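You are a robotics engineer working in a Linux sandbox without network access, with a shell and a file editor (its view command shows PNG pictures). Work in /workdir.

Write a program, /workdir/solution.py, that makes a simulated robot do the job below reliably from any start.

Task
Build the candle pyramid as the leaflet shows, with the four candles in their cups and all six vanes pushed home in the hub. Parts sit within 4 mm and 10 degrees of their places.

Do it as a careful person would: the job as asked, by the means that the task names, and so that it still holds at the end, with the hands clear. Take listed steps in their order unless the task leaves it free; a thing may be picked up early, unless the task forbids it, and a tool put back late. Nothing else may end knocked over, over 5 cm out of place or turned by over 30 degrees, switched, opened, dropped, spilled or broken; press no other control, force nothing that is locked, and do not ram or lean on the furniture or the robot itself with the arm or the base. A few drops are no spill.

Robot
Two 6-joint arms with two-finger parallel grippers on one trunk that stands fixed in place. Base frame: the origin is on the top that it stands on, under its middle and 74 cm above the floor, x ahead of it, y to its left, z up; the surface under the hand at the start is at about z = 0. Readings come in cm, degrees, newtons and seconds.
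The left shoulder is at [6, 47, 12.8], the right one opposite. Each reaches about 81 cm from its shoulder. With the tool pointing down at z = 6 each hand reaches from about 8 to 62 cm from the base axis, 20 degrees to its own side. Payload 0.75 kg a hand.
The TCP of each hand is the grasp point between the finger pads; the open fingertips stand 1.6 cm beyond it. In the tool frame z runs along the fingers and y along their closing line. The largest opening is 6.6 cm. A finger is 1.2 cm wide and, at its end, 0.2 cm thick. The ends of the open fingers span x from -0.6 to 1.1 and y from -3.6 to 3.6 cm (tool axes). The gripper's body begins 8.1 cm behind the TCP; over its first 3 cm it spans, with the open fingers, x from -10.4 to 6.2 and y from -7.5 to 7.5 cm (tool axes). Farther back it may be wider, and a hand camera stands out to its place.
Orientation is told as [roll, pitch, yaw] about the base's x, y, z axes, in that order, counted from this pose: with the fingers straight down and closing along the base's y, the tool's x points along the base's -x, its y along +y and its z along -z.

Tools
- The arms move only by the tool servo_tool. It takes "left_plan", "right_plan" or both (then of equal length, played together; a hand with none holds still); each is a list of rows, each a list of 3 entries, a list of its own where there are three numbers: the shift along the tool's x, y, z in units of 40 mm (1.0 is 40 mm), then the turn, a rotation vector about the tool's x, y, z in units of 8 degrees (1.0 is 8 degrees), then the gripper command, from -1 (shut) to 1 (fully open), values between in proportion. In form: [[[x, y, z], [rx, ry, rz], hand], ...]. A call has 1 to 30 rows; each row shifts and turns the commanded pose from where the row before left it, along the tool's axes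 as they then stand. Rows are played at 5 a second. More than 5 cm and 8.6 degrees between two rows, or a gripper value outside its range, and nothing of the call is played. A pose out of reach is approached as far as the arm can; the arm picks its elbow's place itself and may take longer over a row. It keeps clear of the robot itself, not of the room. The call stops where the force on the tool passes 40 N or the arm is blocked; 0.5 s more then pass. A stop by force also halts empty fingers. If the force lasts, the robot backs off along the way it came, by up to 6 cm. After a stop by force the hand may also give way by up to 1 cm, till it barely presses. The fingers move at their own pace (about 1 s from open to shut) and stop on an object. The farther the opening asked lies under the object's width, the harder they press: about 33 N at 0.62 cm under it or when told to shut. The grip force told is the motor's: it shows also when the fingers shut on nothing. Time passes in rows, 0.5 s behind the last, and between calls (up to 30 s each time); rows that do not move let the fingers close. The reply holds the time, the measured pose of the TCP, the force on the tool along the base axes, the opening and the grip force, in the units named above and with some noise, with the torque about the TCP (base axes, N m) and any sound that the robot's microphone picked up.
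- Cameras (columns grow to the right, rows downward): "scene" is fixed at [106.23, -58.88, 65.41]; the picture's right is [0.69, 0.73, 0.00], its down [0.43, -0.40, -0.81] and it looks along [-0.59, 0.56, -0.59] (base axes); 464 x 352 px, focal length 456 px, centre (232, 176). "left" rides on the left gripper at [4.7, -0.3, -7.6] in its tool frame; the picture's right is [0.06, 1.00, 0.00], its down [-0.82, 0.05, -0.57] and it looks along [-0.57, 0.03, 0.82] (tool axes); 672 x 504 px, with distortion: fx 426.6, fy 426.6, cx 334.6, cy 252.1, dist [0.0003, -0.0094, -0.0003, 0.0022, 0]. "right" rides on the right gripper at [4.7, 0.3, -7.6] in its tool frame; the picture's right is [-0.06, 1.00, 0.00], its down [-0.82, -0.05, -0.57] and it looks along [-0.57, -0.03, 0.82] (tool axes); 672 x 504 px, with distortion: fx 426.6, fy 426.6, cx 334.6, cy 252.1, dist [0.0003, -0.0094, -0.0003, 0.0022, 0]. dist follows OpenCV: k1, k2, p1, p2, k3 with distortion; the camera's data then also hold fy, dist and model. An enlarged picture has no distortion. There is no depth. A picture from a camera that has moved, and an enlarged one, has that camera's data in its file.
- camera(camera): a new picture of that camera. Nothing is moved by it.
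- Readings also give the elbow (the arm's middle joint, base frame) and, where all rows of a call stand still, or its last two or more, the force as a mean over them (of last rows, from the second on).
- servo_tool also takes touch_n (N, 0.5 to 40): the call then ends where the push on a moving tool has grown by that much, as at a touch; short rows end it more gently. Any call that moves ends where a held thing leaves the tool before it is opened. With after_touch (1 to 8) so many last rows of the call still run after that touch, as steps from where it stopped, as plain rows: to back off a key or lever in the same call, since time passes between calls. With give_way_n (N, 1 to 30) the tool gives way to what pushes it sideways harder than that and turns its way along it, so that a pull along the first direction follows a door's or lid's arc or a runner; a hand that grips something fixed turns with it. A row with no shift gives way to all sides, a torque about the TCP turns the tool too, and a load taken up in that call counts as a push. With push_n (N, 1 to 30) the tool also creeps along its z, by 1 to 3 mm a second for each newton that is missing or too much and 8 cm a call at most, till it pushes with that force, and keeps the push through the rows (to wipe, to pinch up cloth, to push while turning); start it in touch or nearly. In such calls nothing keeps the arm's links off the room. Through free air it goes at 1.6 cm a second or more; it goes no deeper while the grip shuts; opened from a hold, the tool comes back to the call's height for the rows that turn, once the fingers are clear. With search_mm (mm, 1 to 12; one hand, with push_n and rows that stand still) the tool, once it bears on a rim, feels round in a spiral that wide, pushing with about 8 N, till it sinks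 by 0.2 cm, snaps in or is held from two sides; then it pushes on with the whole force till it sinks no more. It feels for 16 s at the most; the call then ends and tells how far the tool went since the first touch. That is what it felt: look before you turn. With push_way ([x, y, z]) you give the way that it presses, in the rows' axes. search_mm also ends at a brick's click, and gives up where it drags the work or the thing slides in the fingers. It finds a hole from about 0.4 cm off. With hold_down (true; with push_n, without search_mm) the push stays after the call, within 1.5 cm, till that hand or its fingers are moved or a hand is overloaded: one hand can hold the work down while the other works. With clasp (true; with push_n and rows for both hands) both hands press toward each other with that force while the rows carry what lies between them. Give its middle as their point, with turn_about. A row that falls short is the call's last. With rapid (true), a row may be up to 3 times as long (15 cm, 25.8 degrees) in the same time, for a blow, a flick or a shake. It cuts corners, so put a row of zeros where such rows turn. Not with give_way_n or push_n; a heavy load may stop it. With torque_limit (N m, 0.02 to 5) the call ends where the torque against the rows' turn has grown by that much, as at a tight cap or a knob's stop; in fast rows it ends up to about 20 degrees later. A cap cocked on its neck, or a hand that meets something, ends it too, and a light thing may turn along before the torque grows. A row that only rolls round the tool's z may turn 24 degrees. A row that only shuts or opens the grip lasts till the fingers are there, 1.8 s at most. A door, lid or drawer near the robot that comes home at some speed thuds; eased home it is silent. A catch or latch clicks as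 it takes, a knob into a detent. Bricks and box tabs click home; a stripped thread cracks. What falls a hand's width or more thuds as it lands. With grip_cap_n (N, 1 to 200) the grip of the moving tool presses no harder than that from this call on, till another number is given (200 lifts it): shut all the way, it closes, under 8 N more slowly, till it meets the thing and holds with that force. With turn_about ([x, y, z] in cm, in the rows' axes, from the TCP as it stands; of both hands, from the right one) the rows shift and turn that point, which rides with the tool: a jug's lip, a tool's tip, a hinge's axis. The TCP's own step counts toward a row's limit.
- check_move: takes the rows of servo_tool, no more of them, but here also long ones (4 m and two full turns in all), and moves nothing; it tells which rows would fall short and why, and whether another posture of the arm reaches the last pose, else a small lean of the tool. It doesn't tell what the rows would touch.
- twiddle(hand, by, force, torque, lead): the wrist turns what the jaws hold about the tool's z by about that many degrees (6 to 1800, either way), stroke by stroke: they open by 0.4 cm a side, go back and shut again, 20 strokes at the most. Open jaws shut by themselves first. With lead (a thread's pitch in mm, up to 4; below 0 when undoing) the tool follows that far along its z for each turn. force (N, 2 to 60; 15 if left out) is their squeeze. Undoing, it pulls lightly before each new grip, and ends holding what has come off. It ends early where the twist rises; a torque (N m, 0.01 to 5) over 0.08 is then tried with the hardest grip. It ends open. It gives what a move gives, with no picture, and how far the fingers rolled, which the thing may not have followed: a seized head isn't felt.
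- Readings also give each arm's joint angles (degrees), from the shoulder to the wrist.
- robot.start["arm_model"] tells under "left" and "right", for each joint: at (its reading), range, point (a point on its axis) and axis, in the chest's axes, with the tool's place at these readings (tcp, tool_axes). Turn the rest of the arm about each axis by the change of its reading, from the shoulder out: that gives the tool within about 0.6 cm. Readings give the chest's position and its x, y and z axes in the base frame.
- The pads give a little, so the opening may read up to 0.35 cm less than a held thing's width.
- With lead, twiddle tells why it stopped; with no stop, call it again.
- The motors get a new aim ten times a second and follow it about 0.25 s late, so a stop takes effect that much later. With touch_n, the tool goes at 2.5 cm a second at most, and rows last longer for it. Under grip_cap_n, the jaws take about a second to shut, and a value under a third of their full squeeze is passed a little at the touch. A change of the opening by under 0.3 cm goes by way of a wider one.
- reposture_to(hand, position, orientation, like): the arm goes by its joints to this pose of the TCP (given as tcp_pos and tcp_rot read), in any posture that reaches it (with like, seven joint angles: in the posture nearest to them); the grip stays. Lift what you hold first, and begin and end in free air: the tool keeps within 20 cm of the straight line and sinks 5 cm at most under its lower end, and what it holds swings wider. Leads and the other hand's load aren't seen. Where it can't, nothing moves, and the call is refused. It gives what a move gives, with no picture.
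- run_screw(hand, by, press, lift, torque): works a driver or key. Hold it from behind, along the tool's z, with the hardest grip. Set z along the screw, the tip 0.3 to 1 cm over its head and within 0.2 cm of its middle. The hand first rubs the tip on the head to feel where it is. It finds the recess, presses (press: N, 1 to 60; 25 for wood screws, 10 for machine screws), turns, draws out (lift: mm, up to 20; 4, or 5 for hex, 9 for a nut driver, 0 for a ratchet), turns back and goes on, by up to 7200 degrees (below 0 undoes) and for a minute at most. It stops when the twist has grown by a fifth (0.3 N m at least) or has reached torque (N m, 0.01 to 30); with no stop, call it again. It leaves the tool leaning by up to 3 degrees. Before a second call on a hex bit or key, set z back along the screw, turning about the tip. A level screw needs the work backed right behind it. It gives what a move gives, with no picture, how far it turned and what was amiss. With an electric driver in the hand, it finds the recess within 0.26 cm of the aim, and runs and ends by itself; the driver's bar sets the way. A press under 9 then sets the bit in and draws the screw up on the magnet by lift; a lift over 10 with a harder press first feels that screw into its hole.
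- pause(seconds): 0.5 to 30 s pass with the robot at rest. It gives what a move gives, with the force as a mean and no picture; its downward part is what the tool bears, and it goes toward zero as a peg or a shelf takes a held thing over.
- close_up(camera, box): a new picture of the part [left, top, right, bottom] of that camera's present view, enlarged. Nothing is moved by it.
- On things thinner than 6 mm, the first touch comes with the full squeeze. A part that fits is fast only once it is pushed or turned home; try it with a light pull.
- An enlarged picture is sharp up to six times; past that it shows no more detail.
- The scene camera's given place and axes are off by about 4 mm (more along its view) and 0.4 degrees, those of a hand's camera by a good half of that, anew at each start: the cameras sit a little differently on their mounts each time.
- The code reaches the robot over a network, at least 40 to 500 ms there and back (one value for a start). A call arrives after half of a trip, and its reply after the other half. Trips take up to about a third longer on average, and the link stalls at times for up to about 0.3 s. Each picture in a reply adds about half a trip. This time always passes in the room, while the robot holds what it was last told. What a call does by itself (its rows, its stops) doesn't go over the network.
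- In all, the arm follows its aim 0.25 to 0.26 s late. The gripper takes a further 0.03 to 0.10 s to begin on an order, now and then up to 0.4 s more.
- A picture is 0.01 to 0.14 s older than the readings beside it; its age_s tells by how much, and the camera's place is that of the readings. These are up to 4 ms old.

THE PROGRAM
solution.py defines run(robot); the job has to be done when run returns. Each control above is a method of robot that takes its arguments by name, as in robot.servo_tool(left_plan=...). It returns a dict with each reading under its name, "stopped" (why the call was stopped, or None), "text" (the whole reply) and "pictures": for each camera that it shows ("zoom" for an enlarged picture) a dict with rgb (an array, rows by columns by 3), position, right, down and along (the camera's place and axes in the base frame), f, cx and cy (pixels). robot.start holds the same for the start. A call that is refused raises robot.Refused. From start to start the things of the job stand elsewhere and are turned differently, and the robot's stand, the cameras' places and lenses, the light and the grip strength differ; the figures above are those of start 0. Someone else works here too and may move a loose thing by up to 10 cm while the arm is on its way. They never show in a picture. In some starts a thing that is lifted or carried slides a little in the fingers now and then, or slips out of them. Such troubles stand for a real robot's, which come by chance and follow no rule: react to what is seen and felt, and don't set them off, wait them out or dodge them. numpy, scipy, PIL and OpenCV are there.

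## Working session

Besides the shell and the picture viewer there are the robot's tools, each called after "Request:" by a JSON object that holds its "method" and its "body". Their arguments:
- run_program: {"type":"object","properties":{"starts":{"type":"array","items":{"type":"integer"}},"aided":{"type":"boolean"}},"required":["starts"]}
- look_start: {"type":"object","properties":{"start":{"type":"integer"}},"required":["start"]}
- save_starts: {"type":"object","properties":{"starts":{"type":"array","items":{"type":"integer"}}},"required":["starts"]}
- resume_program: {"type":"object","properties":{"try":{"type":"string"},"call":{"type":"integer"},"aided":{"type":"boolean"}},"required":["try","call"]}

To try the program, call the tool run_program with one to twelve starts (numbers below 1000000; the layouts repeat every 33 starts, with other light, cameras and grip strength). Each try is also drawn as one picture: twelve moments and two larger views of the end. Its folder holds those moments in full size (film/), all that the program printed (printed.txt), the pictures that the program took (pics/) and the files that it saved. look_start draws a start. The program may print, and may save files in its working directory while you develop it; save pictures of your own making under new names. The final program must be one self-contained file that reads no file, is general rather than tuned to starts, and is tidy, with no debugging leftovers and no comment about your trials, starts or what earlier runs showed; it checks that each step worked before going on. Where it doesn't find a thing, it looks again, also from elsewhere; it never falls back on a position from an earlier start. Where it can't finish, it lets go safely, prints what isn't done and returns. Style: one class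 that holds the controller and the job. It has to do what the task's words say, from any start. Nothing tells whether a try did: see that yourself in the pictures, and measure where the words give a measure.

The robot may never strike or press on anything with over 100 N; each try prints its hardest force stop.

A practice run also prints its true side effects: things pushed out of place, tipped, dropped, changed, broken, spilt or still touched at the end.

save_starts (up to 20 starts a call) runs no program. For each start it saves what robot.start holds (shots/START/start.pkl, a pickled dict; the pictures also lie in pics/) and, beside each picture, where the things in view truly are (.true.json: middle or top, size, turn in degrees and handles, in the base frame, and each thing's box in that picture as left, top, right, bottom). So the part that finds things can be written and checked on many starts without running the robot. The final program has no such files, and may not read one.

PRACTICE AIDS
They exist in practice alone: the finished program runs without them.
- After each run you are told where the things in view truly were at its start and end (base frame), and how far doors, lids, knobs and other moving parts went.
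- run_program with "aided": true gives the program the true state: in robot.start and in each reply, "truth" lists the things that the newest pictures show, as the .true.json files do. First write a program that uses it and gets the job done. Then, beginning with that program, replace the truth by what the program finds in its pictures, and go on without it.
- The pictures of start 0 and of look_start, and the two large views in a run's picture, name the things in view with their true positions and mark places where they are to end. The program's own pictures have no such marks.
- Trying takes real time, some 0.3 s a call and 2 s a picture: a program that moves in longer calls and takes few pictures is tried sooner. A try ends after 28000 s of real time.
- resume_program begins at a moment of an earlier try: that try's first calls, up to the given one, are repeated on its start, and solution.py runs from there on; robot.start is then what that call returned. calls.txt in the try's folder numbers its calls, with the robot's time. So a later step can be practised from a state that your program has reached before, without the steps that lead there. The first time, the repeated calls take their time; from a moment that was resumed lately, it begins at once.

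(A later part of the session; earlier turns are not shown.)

View /workdir/m.png

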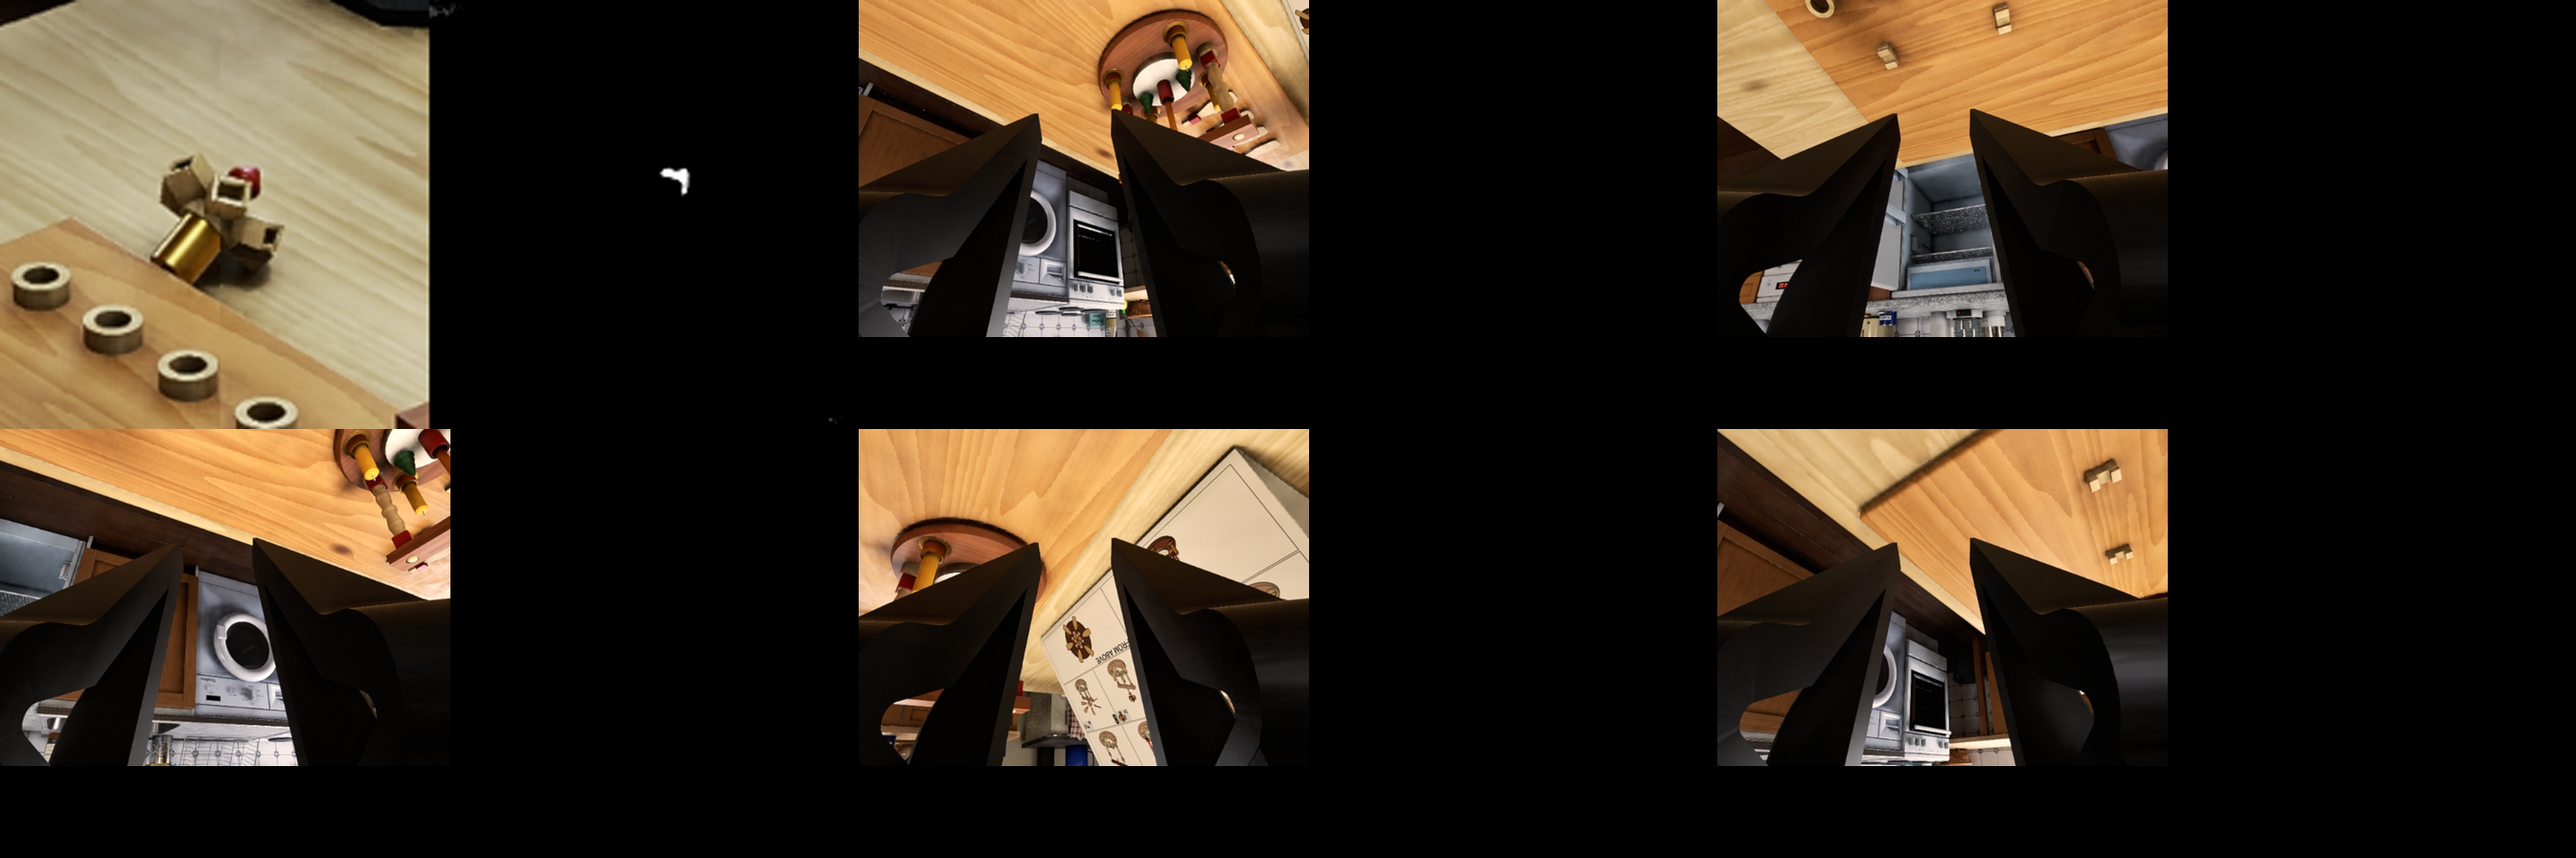

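```bash
cd /workdir; grep -n "\.mark\|\.material\b" src/*.py | grep -v "^src/a_geom"; sed -n 170,321p src/a_parts.py
```

```text
src/a_parts.py:209:    poses, mark, lowest = [], R @ sort.mark, sort.model.corners[(sort.model.corners @ R[2]).argmin()]
src/e_look.py:147:        spots = colour_spots(part, sort.material, sort.mark_size * part.f / distance)
src/e_look.py:151:        known = [(FITTINGS_MODEL if body is self.foot and self.seats and sort.material != DARK else body.model,
src/e_look.py:154:        return unit(distinct(spots[wanted], 1, sort.mark_size, 24) - eye) if wanted.any() else []

def hand_points(gap):
    finger = FINGER_POINTS + (0, gap / 2, 0)
    return np.concatenate([finger, finger * (1, -1, 1), PALM_POINTS])


def kind(name, count, model, material, mark, mark_size, rests, period):
    """A kind of part: how to spot it (a mark of some material), how it usually lies, and what turn about the
    vertical brings it onto itself then."""
    return Record(name=name, count=count, model=model, material=material, mark=np.array(mark, float),
                  mark_size=mark_size, rests=rests, period=period)


UPRIGHT, LYING = np.eye(3), turn(EY, 90)
FOOT = kind('foot', 1, foot_model(), DARK, (0, 0, 1.6), 13, [UPRIGHT], 180)
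TURNTABLE = kind('turntable', 1, turntable_model(), RED, (0, 0, 3.2), 1.9, [UPRIGHT], 180)
POST = kind('post', 2, post_model(), RED, (0, 0, 2.2), 1.8, [LYING], 360)
YOKE = kind('yoke', 1, yoke_model(), DARK, (0, 0, .6), 2.4, [turn(EX, a) for a in (0, 30, -30, 90)], 180)
SHAFT = kind('shaft', 1, shaft_model(), BRASS, (0, 0, SHAFT_LENGTH / 2), 1.2, [LYING], 180)
CANDLE = kind('candle', 4, candle_model(), WAX, (0, 0, 3.4), 2.2, [UPRIGHT], 1)
HUB = kind('hub', 1, hub_model(), RED, (0, 0, 5), 1.5, [UPRIGHT], 60)
VANE = kind('vane', 6, vane_model(), RED, (.8, 0, 0), 1.6, [UPRIGHT], 360)
KINDS = FOOT, TURNTABLE, POST, YOKE, SHAFT, CANDLE, HUB, VANE

# Where the board holds parts ready, in its axes.
STORES = {'post': [shift(x, -24.75, BOARD_TOP + .8) @ spin(EX, 90) for x in (1.85, 6.85)],
          'shaft': [shift(-4.15, -18.6, 2.6) @ spin(EX, 90)],
          'candle': [shift(x, y, BOARD_TOP) for x, y in HOLDERS]}


def can_lie(model, R):
    """Whether a thing that is turned so is near enough to lying flat or standing upright."""
    offsets = model.middle - model.corners
    stands = abs(R[2, 2]) > .97 and model.radius < 9 * np.ptp(offsets[:, 0]) / 4
    return stands or (offsets @ R[2, :3]).max() < 1.6 * offsets.max(0).min() + 1.7


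def resting_poses(sort, eye, ray, R, ground_under):
    """Poses (board's axes) at which a part that is turned by R lies on the ground, its mark on a ray."""
    poses, mark, lowest = [], R @ sort.mark, sort.model.corners[(sort.model.corners @ R[2]).argmin()]
    for level in (BOARD_TOP, 0, BOARD_TOP + FOOT_TOP):
        T = pose(R, eye + ray * (level + mark[2] - lowest @ R[2] - eye[2]) / ray[2] - mark)
        middle = carry(T, sort.model.middle)
        feet = [middle + (1.2, 1.2, 0), middle - (1.2, 1.2, 0)] + [carry(T, lowest)] * int(abs(R[2]).max() < .99)
        if middle[0] < TABLE_EDGE + 3 and level in ground_under(np.array(feet)):
            poses.append(T)
    return poses


def at_height(T, eye, height):
    """A pose moved along the line of sight to a height."""
    return pose(T[:3, :3], eye + (T[:3, 3] - eye) * (height - eye[2]) / (T[2, 3] - eye[2]))


def grounded(model, T, eye, ground_under):
    """The place along the line of sight at which a thing with this pose (board's axes) rests on what is under it."""
    points, ray = carry(T, np.concatenate([model.corners[::3], model.dots])), unit(T[:3, 3] - eye)
    moves = np.arange(-3, 3, .1)[:, None] * ray
    sunk = (ground_under(points + moves[:, None]) - points[:, 2] - moves[:, 2:] > .1).mean(1) > .01
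    return T[:3, 3] + moves[np.argmax(sunk) - 1 if sunk.any() and not sunk[0] else len(moves) // 2]


def lying(model, R):
    """The pose of a thing that is turned by R and rests on the board's middle."""
    return pose(R, (0, 0, BOARD_TOP + ((model.middle - model.corners) @ R[2]).max()) - R @ model.middle)


def grip_rows(middle, width, face=np.eye(3), cost=0., angles=range(0, 360, 10), flips=(0, 180), depths=(1.5, 1., .52)):
    """Grips that shut along face's y and reach past middle by a depth, as rows for grip_table."""
    return [(pose(face, middle) @ spin(EY, angle) @ spin(EZ, flip) @ shift(.09 * depth - .37, 0, depth - 1.72),
             (*middle, 1), width, width + 2 * room, cost + dear + tight, False)
            for angle in angles for flip in flips for depth, dear in zip(depths, (0, .15, .5))
            for room, tight in ((.55, 0), (.25, .7))]


def grip_table(seating, others=()):
    """Grips that are firm enough to seat a part, and others that only serve to move it. Each has the tool's pose and
    the gripped point in the part's axes, the width there, the opening before, a cost, and whether it hooks into a hole."""
    columns = map(np.array, zip(*chain(*seating, *others)))
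    grips = Record(**dict(zip(('poses', 'middles', 'widths', 'gaps', 'costs', 'hooks'), columns)), least=1)
    grips.seats = np.arange(len(grips.poses)) < sum(map(len, seating))
    return grips


def hand_for(station, k, grips, grip):
    """The hand's pose for a grip of a part at a station's k-th pose, or for many such pairs."""
    hands = station.skewed[k] @ grips.poses[grip]
    hands[..., 3:] += (station.poses[k] - station.skewed[k]) @ grips.middles[grip, :, None]
    return hands


def opening_for(station, k, grips, grip):
    skew = np.radians(abs(station.skews[k]))
    finger = .3 if grips.hooks[grip] else 1.8
    return grips.gaps[grip] + grips.widths[grip] * (1 / np.cos(skew) - 1) + finger * np.tan(skew)


def round_grips(height, width, cost=0.):
    return [grip_rows((0, 0, height), width, turn(EZ, angle), cost) for angle in range(0, 180, 10)]


def spins(step):
    return np.array([spin(EZ, angle) for angle in range(0, 360, step)])


def end_for_end(length, turns):
    return np.concatenate([turns, turns @ shift(z=length) @ spin(EX, 180)])


def yoke_grips():
    """Across its width or its thickness; or between an end and the hole there, with a finger's corner in the hole."""
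    def rows(x, face, width, flips):
        return grip_rows((x, 0, .6), width, turn(EX, face), abs(x) / 4, range(180, 270, 5), flips, (.6, .12, -.25))

    def hook(side, pitch):
        corner = 7.3, side * np.interp(pitch, (25, 50), (.3, 0)), np.interp(pitch, (25, 50), (.68, .58))
        tool = pose(aim(90 * side, pitch), corner) @ shift(-.85, 0, -1.72)
        return tool, (POST_X, 0, 1.2, 1), 1.05, 1.9, 3.5 + max(40 - pitch, pitch - 50, 0) / 8, True

    return grip_table([rows(x, 0, 2.4, (0, 180)) for x in (-2, 0, 2)],
                      [rows(x, face, width, (180,)) for x in (0, 3, 5, 6.5) for face, width in ((0, 2.4), (90, 1.2))]
                      + [[hook(side, pitch) for side in (-1, 1) for pitch in range(24, 66, 2)]])


def vane_grips():
    """On the collar: short of the hub's mouth and, where the fingers lie low over the blade, short of its neck."""
    def rows(slope, face=0):
        tip = np.interp(slope, (40, 90, 140), (.52, .85, .7)), 0, np.interp(abs(slope - 90), (0, 30, 50), (-.45, -.2, 0))
        return grip_rows(turn(EX, face) @ tip, 1.4, turn(EX, face), max(55 - slope, 0) / 30, [270 - slope], depths=(0,))
    return grip_table([rows(slope) for slope in range(35, 101, 5)],
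                      [rows(slope) for slope in range(105, 141, 5)] + [rows(slope, 90) for slope in range(40, 141, 10)])


FINE = range(0, 360, 5)
FOOT.grips = grip_table([grip_rows((POST_X, 0, 2.7), 2.2, turn(EZ, angle), 0, range(180, 240, 5), (180,), (.5, .2))
                         for angle in range(0, 360, 10)])
TURNTABLE.grips = grip_table(round_grips(3.4, 1.78))
POST.grips = grip_table([grip_rows((0, 0, POST_LENGTH - 2.2), 1.58, angles=FINE)])
YOKE.grips = yoke_grips()
SHAFT.grips = grip_table([grip_rows((0, 0, SHAFT_LENGTH - 1.1), .8, cost=cost, angles=FINE, depths=depths)
                          for cost, depths in ((0, (1.5, 1., .52)), (2, (.25, .05, -.12)))])
CANDLE.grips = grip_table([grip_rows((0, 0, z), 1.38, cost=cost, angles=range(180, 280, 5), depths=depths)
                           for z, cost, depths in ((4.4, 0, (1.5, .8)), (5.1, .3, (1.5, .8)), (4.4, 3, (.3, .1)))],
                          [grip_rows((0, 0, 3), 1.38, cost=3, angles=range(240, 330, 10), flips=(180,), depths=(.3, .1))])
HUB.grips = grip_table(round_grips(5.15, 1.55) + round_grips(1.2, 2.08, .3))
VANE.grips = vane_grips()

# The turns that bring a part onto itself, which spare the tables above their copies.
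TURNTABLE.alike = HUB.alike = np.eye(4)[None]
FOOT.alike, VANE.alike = spins(180), np.array([np.eye(4), spin(EX, 180)])
POST.alike, SHAFT.alike = end_for_end(POST_LENGTH, spins(90)), end_for_end(SHAFT_LENGTH, spins(10))
YOKE.alike, CANDLE.alike = end_for_end(1.2, spins(180)), spins(6)
```

```bash
cd /workdir; cat src/g_move.py
```

```text
    # ------------------------------------------------------------ moving

    def rows(self, arm, aims):
        """The servo's rows that take an arm's command through these postures."""
        rows = []
        for q in aims:
            whole = offset(*tool_pose(arm.shoulder, np.array([arm.aim, q])))
            count = int(max(norm(whole[:3]) / 4.2, np.degrees(norm(whole[3:])) / 7.5)) + 1
            poses = tool_pose(arm.shoulder, np.linspace(arm.aim, q, count + 1))
            for step in map(offset, poses, poses[1:]):
                rows.append([(step[:3] / 4).tolist(), (np.degrees(step[3:]) / 8).tolist(), 2 * arm.opening / WIDEST - 1])
            arm.aim = q
        return rows

    def play(self, arm, aims, **options):
        """Commands an arm through some postures, and notices if it is stopped or loses what it holds."""
        if arm.adrift:
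            self.anchor(arm)
        rows = self.rows(arm, aims)
        for first in range(0, len(rows), 30):
            arm.adrift = True
            stopped = self.read(self.robot.servo_tool(**{arm.name + '_plan': rows[first:first + 30]}, **options))['stopped']
            arm.adrift = bool(stopped)
            self.feel_loads()
            if stopped:
                raise Trouble(f'a move was stopped: {stopped}')

    def feel_loads(self):
        for arm in self.arms:
            if arm.held and arm.gap < .35:
                body, arm.held, arm.opening, arm.adrift = arm.held, None, arm.release, True
                self.lose(body)
                still = {arm.name + '_plan': [[[0] * 3, [0] * 3, 2 * arm.opening / WIDEST - 1]]}
                for _ in range(2):
                    self.read(self.robot.servo_tool(**still))
                raise Trouble(f'the {body.name} slipped out of the fingers')

    def neutral(self, arm):
        """The command under which an arm stays where it is without pushing."""
        return arm.q - lag(arm.q, 0) - arm.bias

    def anchor(self, arm):
        """Sends an arm to where it is, so that its command is known exactly again."""
        arm.aim, arm.adrift = self.neutral(arm), False
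        T = tool_pose(arm.shoulder, arm.aim)
        self.read(self.robot.reposture_to(hand=arm.name, position=T[:3, 3].tolist(), orientation=told_turn(T),
                                          like=self.reply[arm.name + '_joint angles']))

    def follow(self, arm, postures, learning=.15):
        """Takes the joints through some postures; each is commanded ahead by its sag and its friction. A share of
        what is missed at the end goes into later commands."""
        aims, reached, way = [], arm.q, np.zeros(6)
        for q in postures:
            moves = np.abs(q - reached) > .06
            way, reached = np.where(moves, np.sign(q - reached), way), np.where(moves, q, reached)
            aims.append(q - lag(q, way) - arm.bias)
        self.play(arm, aims)
        arm.bias += learning * np.clip(arm.q - reached, -1, 1)

    def go(self, arm, goal, insist=True):
        """Takes an arm to a posture by a clear way; if need be, the other arm is parked first."""
        path = self.route(arm, goal) if np.isfinite(goal).all() else None
        if path is None and insist and not self.other(arm).held:
            self.park(self.other(arm), insist=False)
            return self.go(arm, goal, insist=False)
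        if path is None:
            raise Trouble(f'the {arm.name} arm finds no clear way')
        postures = []
        for a, b in zip([arm.q] + path, path):
            steps = np.linspace(0, 1, int(travel(b - a) / 2.7) + 4)[1:, None]
            postures += list(a + (b - a) * (steps - .12 * np.sin(2 * np.pi * steps)))
        self.follow(arm, postures)

    def trace(self, arm, poses, learning=.15):
        """Takes the hand through some poses that lie near each other."""
        postures = self.postures(arm, np.array(poses))
        if not ((np.abs(np.diff(postures, axis=0, prepend=[arm.q])) < 25).all()
                and (postures > JOINT_LOW - 9).all() and (postures < JOINT_HIGH + 4).all()):
            raise Trouble(f'the {arm.name} arm cannot go straight there')
        stand = boxes([(self.stand.model, self.place(self.stand))])
        now, then = (self.spaces(arm, q, arm.gap, stand, 0).min() for q in (arm.q, postures[-1]))
        if then < min(now, 0):
            raise Trouble(f"the {arm.name} arm would touch the leaflet's stand")
        self.follow(arm, postures, learning)

    def slide(self, arm, T, step=.8, learning=.15):
        """Takes the hand to a pose on a straight line."""
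        start = self.place(arm.hand)
        whole = offset(start, T)
        parts = np.linspace(0, 1, int(max(norm(whole[:3]), 12 * norm(whole[3:])) / step) + 2)[1:]
        self.trace(arm, [start @ nudge(whole * part) for part in parts], learning)

    def home_in(self, arm, T, back, points, across, within, tries=3):
        """Takes the hand to a pose, again and again from a little way back, till some of its points are no
        farther off than within; across weighs the directions."""
        for count in range(tries):
            if count:
                self.slide(arm, shift(*back) @ T, learning=0)
            self.slide(arm, T, .4, learning=.5 / (1 + count / 2))
            misses = (carry(self.place(arm.hand), points) - carry(T, points)) @ across
            LOG('  home_in', misses[0])
            if norm(misses, axis=1).max() < within:
                break

    def set_fingers(self, arm, opening, force=200):
        if arm.adrift:
            self.anchor(arm)
        arm.opening = opening
        self.play(arm, [arm.aim], grip_cap_n=force)

    def park(self, arm, insist=True):
        goal = self.postures(arm, pose(aim(-20 * arm.side, 80), (28, 36 * arm.side, 30)))
        if travel(goal - arm.q) > 4:
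            self.go(arm, goal, insist)

    def reach(self, arm, poses):
        """Takes the hand to the first of some poses that it is going to work at, with the other arm out of the way."""
        other, postures = self.other(arm), self.postures(arm, np.array(poses))
        bounds = boxes(self.arm_solids(other))
        if np.isfinite(postures).all() and min(self.spaces(arm, q, WIDEST, bounds).min() for q in postures) < 3:
            self.park(other)
        self.go(arm, postures[0])

    def viewpoints(self, arm, spots, subjects, doubt=np.eye(3), way=EZ):
        """Postures in which an arm's camera shows some spots, the best first: those with a free view that leaves
        the least of a doubt about their place across a way."""
        middle, eye = spots.mean(0), arm.camera.local[:3, 3]
        spots = np.concatenate([spots + 1.2 * side for side in (*np.eye(3), *-np.eye(3))])
        hands = np.array([pose(aim(azimuth, slope + 17), middle - aim(azimuth, slope)[:, 2] * distance) @ shift(*-eye)
                          for azimuth in range(-135, 136, 15) for slope in (10, 22, 35, 50) for distance in (27, 34, 42)])
        postures = self.postures(arm, hands)
        solids, bounds = self.solids([arm, *subjects]), self.obstacles([arm])
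        across, rated = np.eye(3) - np.outer(way, way), []
        for q, hand, cost in zip(postures, hands, strain(postures)):
            if cost < 3 and hand[2, 3] > 12:
                place = carry(hand, eye)
                ray = unit(middle - place)
                slices = gather_slices([(model, shift(*-place) @ T) for model, T in solids])
                shown = 1 - hidden(spots - place, slices).mean()
                left = np.linalg.inv(np.linalg.inv(doubt) + shown ** 2 * (np.eye(3) - .99 * np.outer(ray, ray)) / .025 ** 2)
                effort = cost / 3 + travel(q - arm.q) / 80
                rated.append((50 * np.sqrt(np.trace(across @ left)) + 3 * (1 - shown) + effort, q))
        for _, q in sorted(rated, key=lambda pair: pair[0]):
            if self.spaces(arm, q, WIDEST, bounds).min() >= 3:
                yield q

    def observe(self, arm, tried, *wanted):
        """Takes an arm to the best of its viewpoints that it has not tried yet. False if there is none."""
        fresh = (q for q in self.viewpoints(arm, *wanted) if all(travel(q - old) > 10 for old in tried))
        for q in islice(fresh, 4):
            tried.append(q)
            if travel(q - arm.q) < 4:
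                return True
            if self.route(arm, q):
                self.go(arm, q, insist=False)
                return True
        return False
```

```bash
cd /workdir; cat src/i_hand.py
```

```text
    # ------------------------------------------------------------ handling a part

    def grasp(self, plan, force):
        """Shuts the fingers on a part as planned. False if it has been moved, so that a new plan is needed."""
        arm, body = plan.arm, plan.start.body
        grips, planned = body.kind.grips, self.place(body)
        tool = plan.tool = inverse(planned) @ hand_for(plan.start, plan.first, grips, plan.grip)
        arm.opening = arm.release = opening_for(plan.start, plan.first, grips, plan.grip)
        self.reach(arm, [planned @ tool @ shift(z=-back) for back in (BACK_OFF, 0)])
        self.loosen(body, self.slack(body) / 3)
        seen = [self.look(camera, [body])[0] for camera in (arm.camera, self.scene)]
        if seen.count(True) <= seen.count(False) and not self.check(body, seen=seen):
            self.lose(body)
            raise Trouble(f'the {body.name} is not where it was')
        hand = self.place(body) @ tool
        moved = offset(planned @ tool, hand)
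        LOG('moved', moved[:3], np.degrees(moved[3:]))
        if norm(moved[:3]) > 1 or norm(moved[3:]) > .17:
            return False
        if seen.count(True) <= seen.count(False):
            self.reach(arm, [hand @ shift(z=-back) for back in (BACK_OFF, 0)])
            self.look(arm.camera, [body])
            hand = self.place(body) @ tool
        back, tips = -.7 * hand[:3, 2], [(.4, 0, 1.7)]
        self.home_in(arm, hand @ shift(z=-3), back, tips, np.eye(3), .3, tries=2)
        self.home_in(arm, hand, back, tips, np.eye(3), .2, tries=4)
        if abs(plan.start.skews[plan.first]) > 20:
            self.set_fingers(arm, 0, 6)
        self.set_fingers(arm, 0, force)
        LOG('gripped', body.name, arm.gap, grips.widths[plan.grip], self.reply[arm.name + '_finger_force'], plan.start.skews[plan.first])
        if not -.4 < arm.gap - grips.widths[plan.grip] < .3:
            body.shunned, body.finder = body.shunned + [hand], None
            self.open_hand(arm)
            raise Trouble(f'the fingers did not get a good hold of the {body.name}')
        return True

    def take(self, plan):
        """Picks a part up as planned. False if it has been moved."""
        arm, body = plan.arm, plan.start.body
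        if not self.grasp(plan, GRIP_FORCE.get(body.name, 200)):
            return False
        held, gripping = body.kind.grips.poses[plan.grip], self.place(arm.hand)
        expected, axes = self.place(body) @ plan.tool @ inverse(held), twists(held)
        local, swung = inverse(gripping) @ expected, bool(plan.start.skews[plan.first])
        arm.source = [] if swung or body.seat or body.stuck_in else [self.station(body, None, expected[None], (0, 0, 3))]
        arm.gripped, arm.hooked = shift(y=-(local @ held)[1, 3]) @ local, body.kind.grips.hooks[plan.grip]
        self.unseat(body)
        self.put(body, arm.hand, arm.gripped, axes @ spread((.15, .03, .15), (2, 4, 2)) @ axes.T)
        arm.held, arm.tries, body.stuck_in = body, 0, None
        self.slide(arm, shift(*plan.start.ways[plan.first]) @ gripping)
        seen = self.look(arm.camera, [body])
        if not seen[0] and not self.check(body, seen=seen + self.look(self.scene, [body])):
            if swung:
                self.put_down(arm)
            else:
                self.slide(arm, gripping, learning=0)
                self.let_go(arm, self.board)
            raise Trouble(f'the {body.name} does not lie in the fingers as it should')
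        return True

    def open_hand(self, arm):
        """Opens the fingers and draws them back; the hand leans a little where the arm is too short for that."""
        self.set_fingers(arm, arm.release)
        ends = self.place(arm.hand) @ shift(z=-BACK_OFF) @ [spin(EY, lean) for lean in (0, 4, -4, 8, -8)]
        self.slide(arm, ends[np.argmax(self.postures(arm, ends)[:, 2] > JOINT_LOW[2] - 4)])

    def let_go(self, arm, parent):
        """Leaves the held part to a parent, and draws the hand back."""
        body, arm.held = arm.held, None
        self.attach(body, parent)
        self.loosen(body, spread(.12, 2.5))
        self.open_hand(arm)

    def best_place(self, arm, station, local):
        """Which of a station's poses suits a part that lies so in the hand; None if none does."""
        grips = grip_table([[(inverse(local), (0, 0, 0, 1), arm.gap, arm.release, 0, arm.hooked)]])
        grips.least = 0
        k, cost = self.easiest(arm, station, grips, 0, 30)
        return k if cost < 30 else None

    def choose_rest(self, arm, stations):
        """The pose at which to leave the held part, and whether it has to be lowered as it was gripped."""
        for station in chain(stations, islice(self.rests(arm.held), 200), arm.source):
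            for local in (arm.held.local, arm.gripped):
                k = self.best_place(arm, station, local)
                if k is not None:
                    return station.poses[k], local is not arm.held.local
        raise Trouble(f'there is no place to put the {arm.held.name} down')

    def put_down(self, arm, stations=()):
        """Puts the held part down at the first of these stations that suits, or else at any free place.

        One that has tipped too far in the fingers tips back as it lands."""
        body, (T, tipped) = arm.held, self.choose_rest(arm, stations)

        def hand(height):
            return shift(z=height) @ T @ inverse(arm.gripped if tipped else body.local)

        droop = np.subtract(*(carry(U, body.model.corners)[:, 2].min() for U in (T, hand(0) @ body.local)))
        self.reach(arm, [hand(3 + max(droop, 0)), hand(0)])
        self.loosen(body, self.slack(body) / 3)
        self.loosen(self.board, spread((0, 0, .03), 0))
        for camera in (arm.camera, self.scene):
            self.look(camera, [body])
        LOG('put down', tipped, droop, np.degrees(offset(arm.gripped, body.local)[3:]))
        self.home_in(arm, hand(.6), EZ / 2, [(0, 0, 0)], np.eye(3), .3, tries=2)
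        self.slide(arm, hand(-.25), .3, learning=0)
        if tipped:
            self.put(body, arm.hand, arm.gripped, self.slack(body))
        self.let_go(arm, self.board)
        body.finder = None
        if True not in [self.look(camera, [body])[0] for camera in (arm.camera, self.scene)] and not self.check(body):
            self.lose(body)
            self.find_missing()

    def home(self, seat):
        """Where a seat's part belongs, going by the parts that carry it."""
        T = self.place(seat.parent) @ seat.local
        bearers = seat.stages[0][1]
        if seat.kind not in (YOKE, SHAFT, HUB) or not all(body.seat for body in bearers):
            return T
        if seat.kind is YOKE:
            ends = [(0, 0, TENON), (0, 0, POST_LENGTH - TENON)]
            a, b = (max(carry(self.place(post), ends), key=lambda end: end[2]) for post in bearers)
            return pose(tilt(T[:3, 0], (a - b) * np.sign((a - b) @ T[:3, 0])) @ T[:3, :3], (a + b) / 2)
        bearing = carry(self.place(self.foot), (0, 0, 1.6))
        return pose(tilt(T[:3, 2], self.middle(bearers[0]) - bearing), bearing) @ shift(*-bearing) @ T

    def way_out(self, seat):
        return self.home(seat)[:3, :3] @ seat.way

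    def hand_at(self, arm, seat, height):
        """The hand's pose that has the held part this far short of its seat."""
        return self.home(seat) @ shift(*seat.way * height) @ inverse(arm.held.local)

    def shortfall(self, body, seat):
        """How far a part is short of its seat, and how far off the way to it."""
        misses = carry(inverse(self.home(seat)) @ self.place(body), seat.tips) - seat.tips
        heights = misses @ seat.way
        return heights.max(), norm(misses - np.outer(heights, seat.way), axis=1).max()

    def watch(self, arm, seat, stage, within, first=False):
        """Looks at a held part and what it is to enter, from more and more sides, till it is known to about within
        how they stand to each other. The other hand's camera helps; at first it has to come and look."""
        body, helper, (height, bearers) = arm.held, self.other(arm), stage
        spots, way = carry(self.home(seat), seat.tips + height * seat.way), self.way_out(seat)
        shown = [body] + [bearer for bearer in bearers if bearer.kind is YOKE]
        corners = [carry(self.place(member), member.model.corners) for member in shown]
        points = np.concatenate([*corners, spots + 2.5, spots - 2.5])
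        bodies, tried = [*bearers, body], [] if first else [helper.q]

        def look(*cameras):
            for camera in cameras:
                self.look(camera, bodies, points)
            rates = [self.spot_rates(body, bearer, self.middle(bearer) if bearer.kind is YOKE else
                                     min(spots, key=lambda spot: norm(spot - self.middle(bearer)))) for bearer in bearers]
            return max((rate @ self.doubt @ rate.T for rate in rates), key=np.trace)

        for member in bodies:
            self.stir(member, .1 if member is self.foot else .25)
        doubt = look(arm.camera, self.scene, *[helper.camera] * (not first))
        for count in range(4):
            LOG('  doubt', np.sqrt(np.diag(doubt)))
            along = way @ doubt @ way
            if tried and max(np.trace(doubt) - along, 2 * along) < (within * (1 + count / 3)) ** 2:
                return
            if self.observe(helper, tried, spots, bodies, doubt, way):
                before, doubt = doubt, look(helper.camera)
                if np.trace(doubt) > 1.5 * np.trace(before):
                    doubt = look(arm.camera, self.scene)
        LOG('  doubt!', np.sqrt(np.diag(doubt)))
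        if np.trace(doubt) > .4 ** 2:
            raise Trouble(f'the {body.name} cannot be seen well enough at its seat')

    def enter(self, arm, seat, stage):
        """Aims the held part at an opening and tries it lightly, again and again till it is seen to have gone in."""
        body, height = arm.held, stage[0]
        for count in range(8):
            way, tips = self.way_out(seat), carry(body.local, seat.tips)
            self.slide(arm, self.hand_at(arm, seat, height + .9))
            if count % 2 == 0 and (count or stage is not seat.stages[0]) or (count and seat.kind is VANE):
                self.watch(arm, seat, stage, .05 if count else .065)
            self.home_in(arm, self.hand_at(arm, seat, height + .35), way / 2, tips, np.eye(3) - np.outer(way, way), .13, 4)
            self.slide(arm, self.hand_at(arm, seat, height - .6), .3, learning=0)
            LOG('peck', body.name, height, np.array(self.shortfall(body, seat)), self.reply[arm.name + '_contact_force'])
            if self.shortfall(body, seat)[0] < height - .25:
                self.watch(arm, seat, stage, .16)
                LOG('seen', np.array(self.shortfall(body, seat)))
                short, aside = self.shortfall(body, seat)
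                if short < height - .25 and aside < .35:
                    return
        raise Trouble(f'the {body.name} does not go in')

    def insert(self, arm, seat):
        """Brings the held part into a seat, pushes it home, and lets go once it is seen to be there."""
        body, clear = arm.held, seat.stages[0][0] + 1.5
        self.reach(arm, [self.hand_at(arm, seat, clear), self.hand_at(arm, seat, 0)])
        self.watch(arm, seat, seat.stages[0], .06, first=True)
        outside = self.place(arm.hand)
        try:
            for stage in seat.stages:
                self.enter(arm, seat, stage)
            for count in range(4):
                if count:
                    self.slide(arm, self.hand_at(arm, seat, self.shortfall(body, seat)[0] + .3), .3, learning=0)
                self.slide(arm, self.hand_at(arm, seat, -.3), .3, learning=0)
                self.watch(arm, seat, seat.stages[-1], .16)
                LOG('in', np.array(self.shortfall(body, seat)), self.reply[arm.name + '_contact_force'])
                if self.shortfall(body, seat)[0] < .22:
                    break
            else:
                raise Trouble(f'the {body.name} does not go home')
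        except Trouble:
            self.slide(arm, outside) if arm.held else self.open_hand(arm)
            raise
        seat.part, body.seat = body, seat
        self.let_go(arm, seat.parent)

    def plan_turn(self, angle):
        """An arm and the poses of its hand that turn the hub by a vane, its blade loosely between the open fingers."""
        centre, lead = self.middle(self.hub), 7 * np.sign(angle)
        turns = np.r_[np.linspace(0, angle + lead, int(abs(angle) / 4) + 4), angle + lead / 2, angle]
        around, choices = self.obstacles([*self.arms, self.hub, *self.rotor()]), []
        for vane, arm, pitch, share in product(self.rotor(), self.arms, (35, 50, 65, 80), (1, .5)):
            tip = carry(self.place(vane), (5.9 - 1 / np.tan(np.radians(pitch)), 0, 0)) - 1.3 * EZ - centre
            poses = [pose(aim(heading(-tip) + angle / 2 + share * (a - angle / 2), pitch), centre + turn(EZ, a) @ tip)
                     @ shift(-.37, 0, -1.72) for a in turns]
            poses = [poses[0] @ shift(z=-BACK_OFF), *poses, poses[-1] @ shift(z=-BACK_OFF)]
            postures = self.postures(arm, np.array(poses))
            if np.abs(np.diff(postures, axis=0)).max() < 20:
                choices.append((strain(postures).max() + travel(postures[0] - arm.q) / 60 - share, arm, poses, postures))
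        for cost, arm, poses, postures in sorted(choices, key=lambda choice: choice[0]):
            rooms = chain((self.clearance(arm, q, BLADE_GAP, self.obstacles(self.arms)) for q in postures[1:2]),
                          (self.clearance(arm, q, BLADE_GAP, around) - 1 for q in postures[::2]))
            if cost < 12 and all(room > .15 for room in rooms):
                return Record(arm=arm, poses=poses, angle=angle)

    def turn_rotor(self, angles):
        """Turns the hub toward the first of some angles that a hand can turn it to, if need be only half way."""
        steps = (self.plan_turn(share * float(np.clip(angle, -70, 70))) for share in (1, .5) for angle in angles)
        plan = next(filter(None, steps), None)
        if not plan:
            raise Trouble('no hand gets at a vane to turn the hub')
        LOG('turn', plan.angle, plan.arm.name)
        arm, poses = plan.arm, plan.poses
        arm.opening = BLADE_GAP
        self.reach(arm, poses[::2])
        self.home_in(arm, poses[0] @ shift(z=1), -poses[0][:3, 2], [(0, 0, 1.7)], np.eye(3), .35, tries=2)
        self.slide(arm, poses[1])
        self.hub.local = self.hub.local @ spin(EZ, plan.angle)
        self.trace(arm, poses[2:-1])
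        self.slide(arm, poses[-1])
        self.find_rotor(self.scene)

    def lean(self):
        """How the hub's middle stands beside the foot's axis, in the foot's axes."""
        return carry(self.relative(self.hub, self.foot), self.hub.model.middle)[:2]

    def drag(self, body, local, force):
        """Grips a body where it stands, and draws it to a pose nearby in its parent's axes. False if it does not."""
        way = self.place(body.parent)[:3, :3] @ (local - body.local)[:3, 3]
        station = self.station(body, body, body.kind.alike, way)
        plan = self.plan_carry(station, station, 25.)
        if not plan or not self.grasp(plan, force):
            return False
        hand, body.local = self.relative(plan.arm.hand, body), local
        self.slide(plan.arm, self.place(body) @ hand, .3)
        self.open_hand(plan.arm)
        return True

    def straighten(self):
        """Draws the loose frame upright by the hub, which stays down on the shaft; a little farther for its play."""
        self.straightened += 1
        self.find_rotor(self.scene)
        self.drag(self.hub, shift(*-.15 * unit(self.lean()), HUB_HEIGHT) @ spin(EZ, heading(self.hub.local[:3, 0])), 8)
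        for body in self.parts:
            self.loosen(body, self.slack(body) * (4 if body.kind in (POST, YOKE, SHAFT) else .5))
        self.review(self.seated())
```

```bash
cd /workdir; cat exp/off1.py; cat exp/edit.py; cat exp/lib.py; cat exp/t30.py; cat exp/t35.py
```

```text
from lib import *
class Fake:
    def __init__(s,r):
        s.L=pickle.load(open(f'/workdir/runs/009_start{r}/log.pkl','rb'))
        st=pickle.load(open(f'/workdir/shots/0/start.pkl','rb'))
        s.state=dict(s.L[0]['state']);s.start=dict(s.state);s.start['arm_model']=st['arm_model']
        pk={l['cam']:l for l in s.L[::-1] if l['tag']=='park'}
        s.start['pictures']={'scene':s.L[0]['pic'],'left':pk['left']['pic'],'right':pk['right']['pic']}
    def camera(s,camera): return dict(s.state,pictures={camera:s.start['pictures'][camera]})
    def close_up(s,camera,box):
        t=f'tile{round(box[0]/116)}{round(box[1]/88)}'
        for l in s.L:
            if l['tag']==t: return dict(s.state,pictures={'zoom':l['pic']})
        p=dict(s.L[0]['pic']);b=[int(x) for x in box];p['rgb']=cv2.resize(p['rgb'][b[1]:b[3],b[0]:b[2]],None,fx=4,fy=4);p['f']*=4;p['cx']=(p['cx']-b[0])*4;p['cy']=(p['cy']-b[1])*4
        return dict(s.state,pictures={'zoom':p})
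def report(b,truth):
    out=[]
    for p in b.parts:
        if not p.known: out.append(p.name+' MISSING');continue
        c=carry(b.place(p),p.model.middle);ts=[t for t in truth if NAME.get(t['name'])==p.name]
        t=min(ts,key=lambda t:norm(c-t['centre']));p.name=='vane' and p is b.parts[-1] and out.append(f'n{len(ts)}');out.append(f"{p.name[:2]}{norm(c-t['centre']):.1f}"+(f"/t{angle_between(b.place(p)[:3,2],EZ):.0f}:{t['tilt']}" if p.name in('hub','yoke','turntable') else ''))
    return ' '.join(out)
if __name__=='__main__':
  import lib
  if len(sys.argv)>2: lib.LOG=lambda *a:None
  for r in sys.argv[1:]:
    f=Fake(r);b=PyramidBuilder(f);t=time.time();V=[];pan=b.panorama
    b.panorama=lambda:(V.append(pan()),V[-1])[1]
    b.survey();print(r,f'{time.time()-t:.1f}s',report(b,f.L[0]['truth']))
    eye=inverse(b.place(b.scene));cv2.imwrite(f'/tmp/s{r}.png',draw(V[0],[(m,eye@T) for m,T in b.solids()])[...,::-1])
import re
def sub(f,a,b,n=1):
    f = f if '/' in f else f'/workdir/src/{f}.py'
    s=open(f).read(); assert s.count(a)>=1,(f,a); open(f,'w').write(s.replace(a,b,n))
import glob,sys,pickle,time,os
os.environ['OPENBLAS_NUM_THREADS']='1'
sys.path.insert(0,'/workdir')
def LOG(*a): print(*a)
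def LOG_STEP(b): pass
exec(compile(''.join(open(f).read() for f in sorted(glob.glob('/workdir/src/[a-y]_*.py'))),'/workdir/exp/_all.py','exec'))
open('/workdir/exp/_all.py','w').write(''.join(open(f).read() for f in sorted(glob.glob('/workdir/src/[a-y]_*.py'))))
np.set_printoptions(precision=2,suppress=True,linewidth=200)
from mont import mont
def draw(view,placed,scale=1,slices=None,color=(0,255,255)):
    im=cv2.resize(view.rgb,None,fx=scale,fy=scale,interpolation=cv2.INTER_CUBIC)
    sl=slices or gather_slices(placed)
    for m,T in placed:
        e=edge_points(view,m,T,sl,1500,4/scale)
        if e is None: continue
        for u,o in zip(project(view,carry(T,e.local)),[1]*len(e.local)):
            u=(u+.5)*scale-.5;im[min(int(round(u[1])),im.shape[0]-1),min(int(round(u[0])),im.shape[1]-1)]=color if o else (255,0,255)
    return im
NAME={'pyramid foot':'foot','tree turntable':'turntable','turned post':'post','pyramid yoke':'yoke','brass shaft':'shaft','small beeswax candle':'candle','vane hub':'hub','pyramid vane':'vane'}
import sys; sys.argv=['x']
exec(open('seq.py').read().replace("for i in map(int,sys.argv[1:]):","class Ideal(Ideal):\n    def turn_rotor(s,a):\n        global B; B=s\n        try: super().turn_rotor(a)\n        except Trouble: raise KeyboardInterrupt\nfor i in []:"))
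src=open('/workdir/exp/seq.py').read().split("for i in map(int,sys.argv[1:]):")[1]
try: exec("for i in [19]:"+src)
except KeyboardInterrupt: pass
b=B; self=b
print(OUT); print('foot',b.place(b.foot)[:3,3],heading(b.place(b.foot)[:3,0]),'stand',b.stand.local[:3,3],'vane heading',[heading(b.place(v)[:3,0]) for v in b.rotor()],'wished',b.wished)
for angle in (60,30,-60,-30):
  centre, gap, lead = self.middle(self.hub), 4.4, 7 * np.sign(angle)
  turns = np.r_[np.linspace(0, angle + lead, int(abs(angle) / 4) + 4), angle + lead / 2, angle]
  around, choices = self.obstacles([*self.arms, self.hub, *self.rotor()]), []
  for vane, arm, pitch, share in product(self.rotor(), self.arms, (20,35, 50, 65, 80), (1, .5,0)):
    tip = carry(self.place(vane), (5.9 - 1 / np.tan(np.radians(pitch)), 0, 0)) - 1.3 * EZ - centre
    poses = [pose(aim(heading(-tip) + angle / 2 + share * (a - angle / 2), pitch), centre + turn(EZ, a) @ tip)@ shift(-.37, 0, -1.72) for a in turns]
    poses = [poses[0] @ shift(z=-BACK_OFF), *poses, poses[-1] @ shift(z=-BACK_OFF)]
    postures = self.postures(arm, np.array(poses))
    if np.isfinite(postures).all():
        print(angle,arm.name,pitch,share,'jump',np.abs(np.diff(postures, axis=0)).max().round(0),'strain',strain(postures).max().round(1),'q0',postures[1].round(0),'q1',postures[-2].round(0),'room',round(self.clearance(arm, postures[1], gap, self.obstacles(self.arms)),2),round(min(self.clearance(arm, q, gap, around) - 1 for q in postures[::2]),2))
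import sys; A=sys.argv[1:]; sys.argv=['x']
exec(open('seq.py').read())
import ck,collections
os.chdir('/workdir/exp')
b=ck.load(sorted(glob.glob(f'../runs/{A[0]}'))[0]); b.__class__=Ideal; b.robot=R(); b.robot.Refused=Trouble; t0=time.time(); b.pulled=0
lib.LOG_STEP=lambda b:0; lib.LOG=lambda *a:0; b.reply=collections.defaultdict(float)
if A[1:]: exec(A[1])
b.build(); b.finish(); print(' '.join(OUT), time.time()-t0)
```

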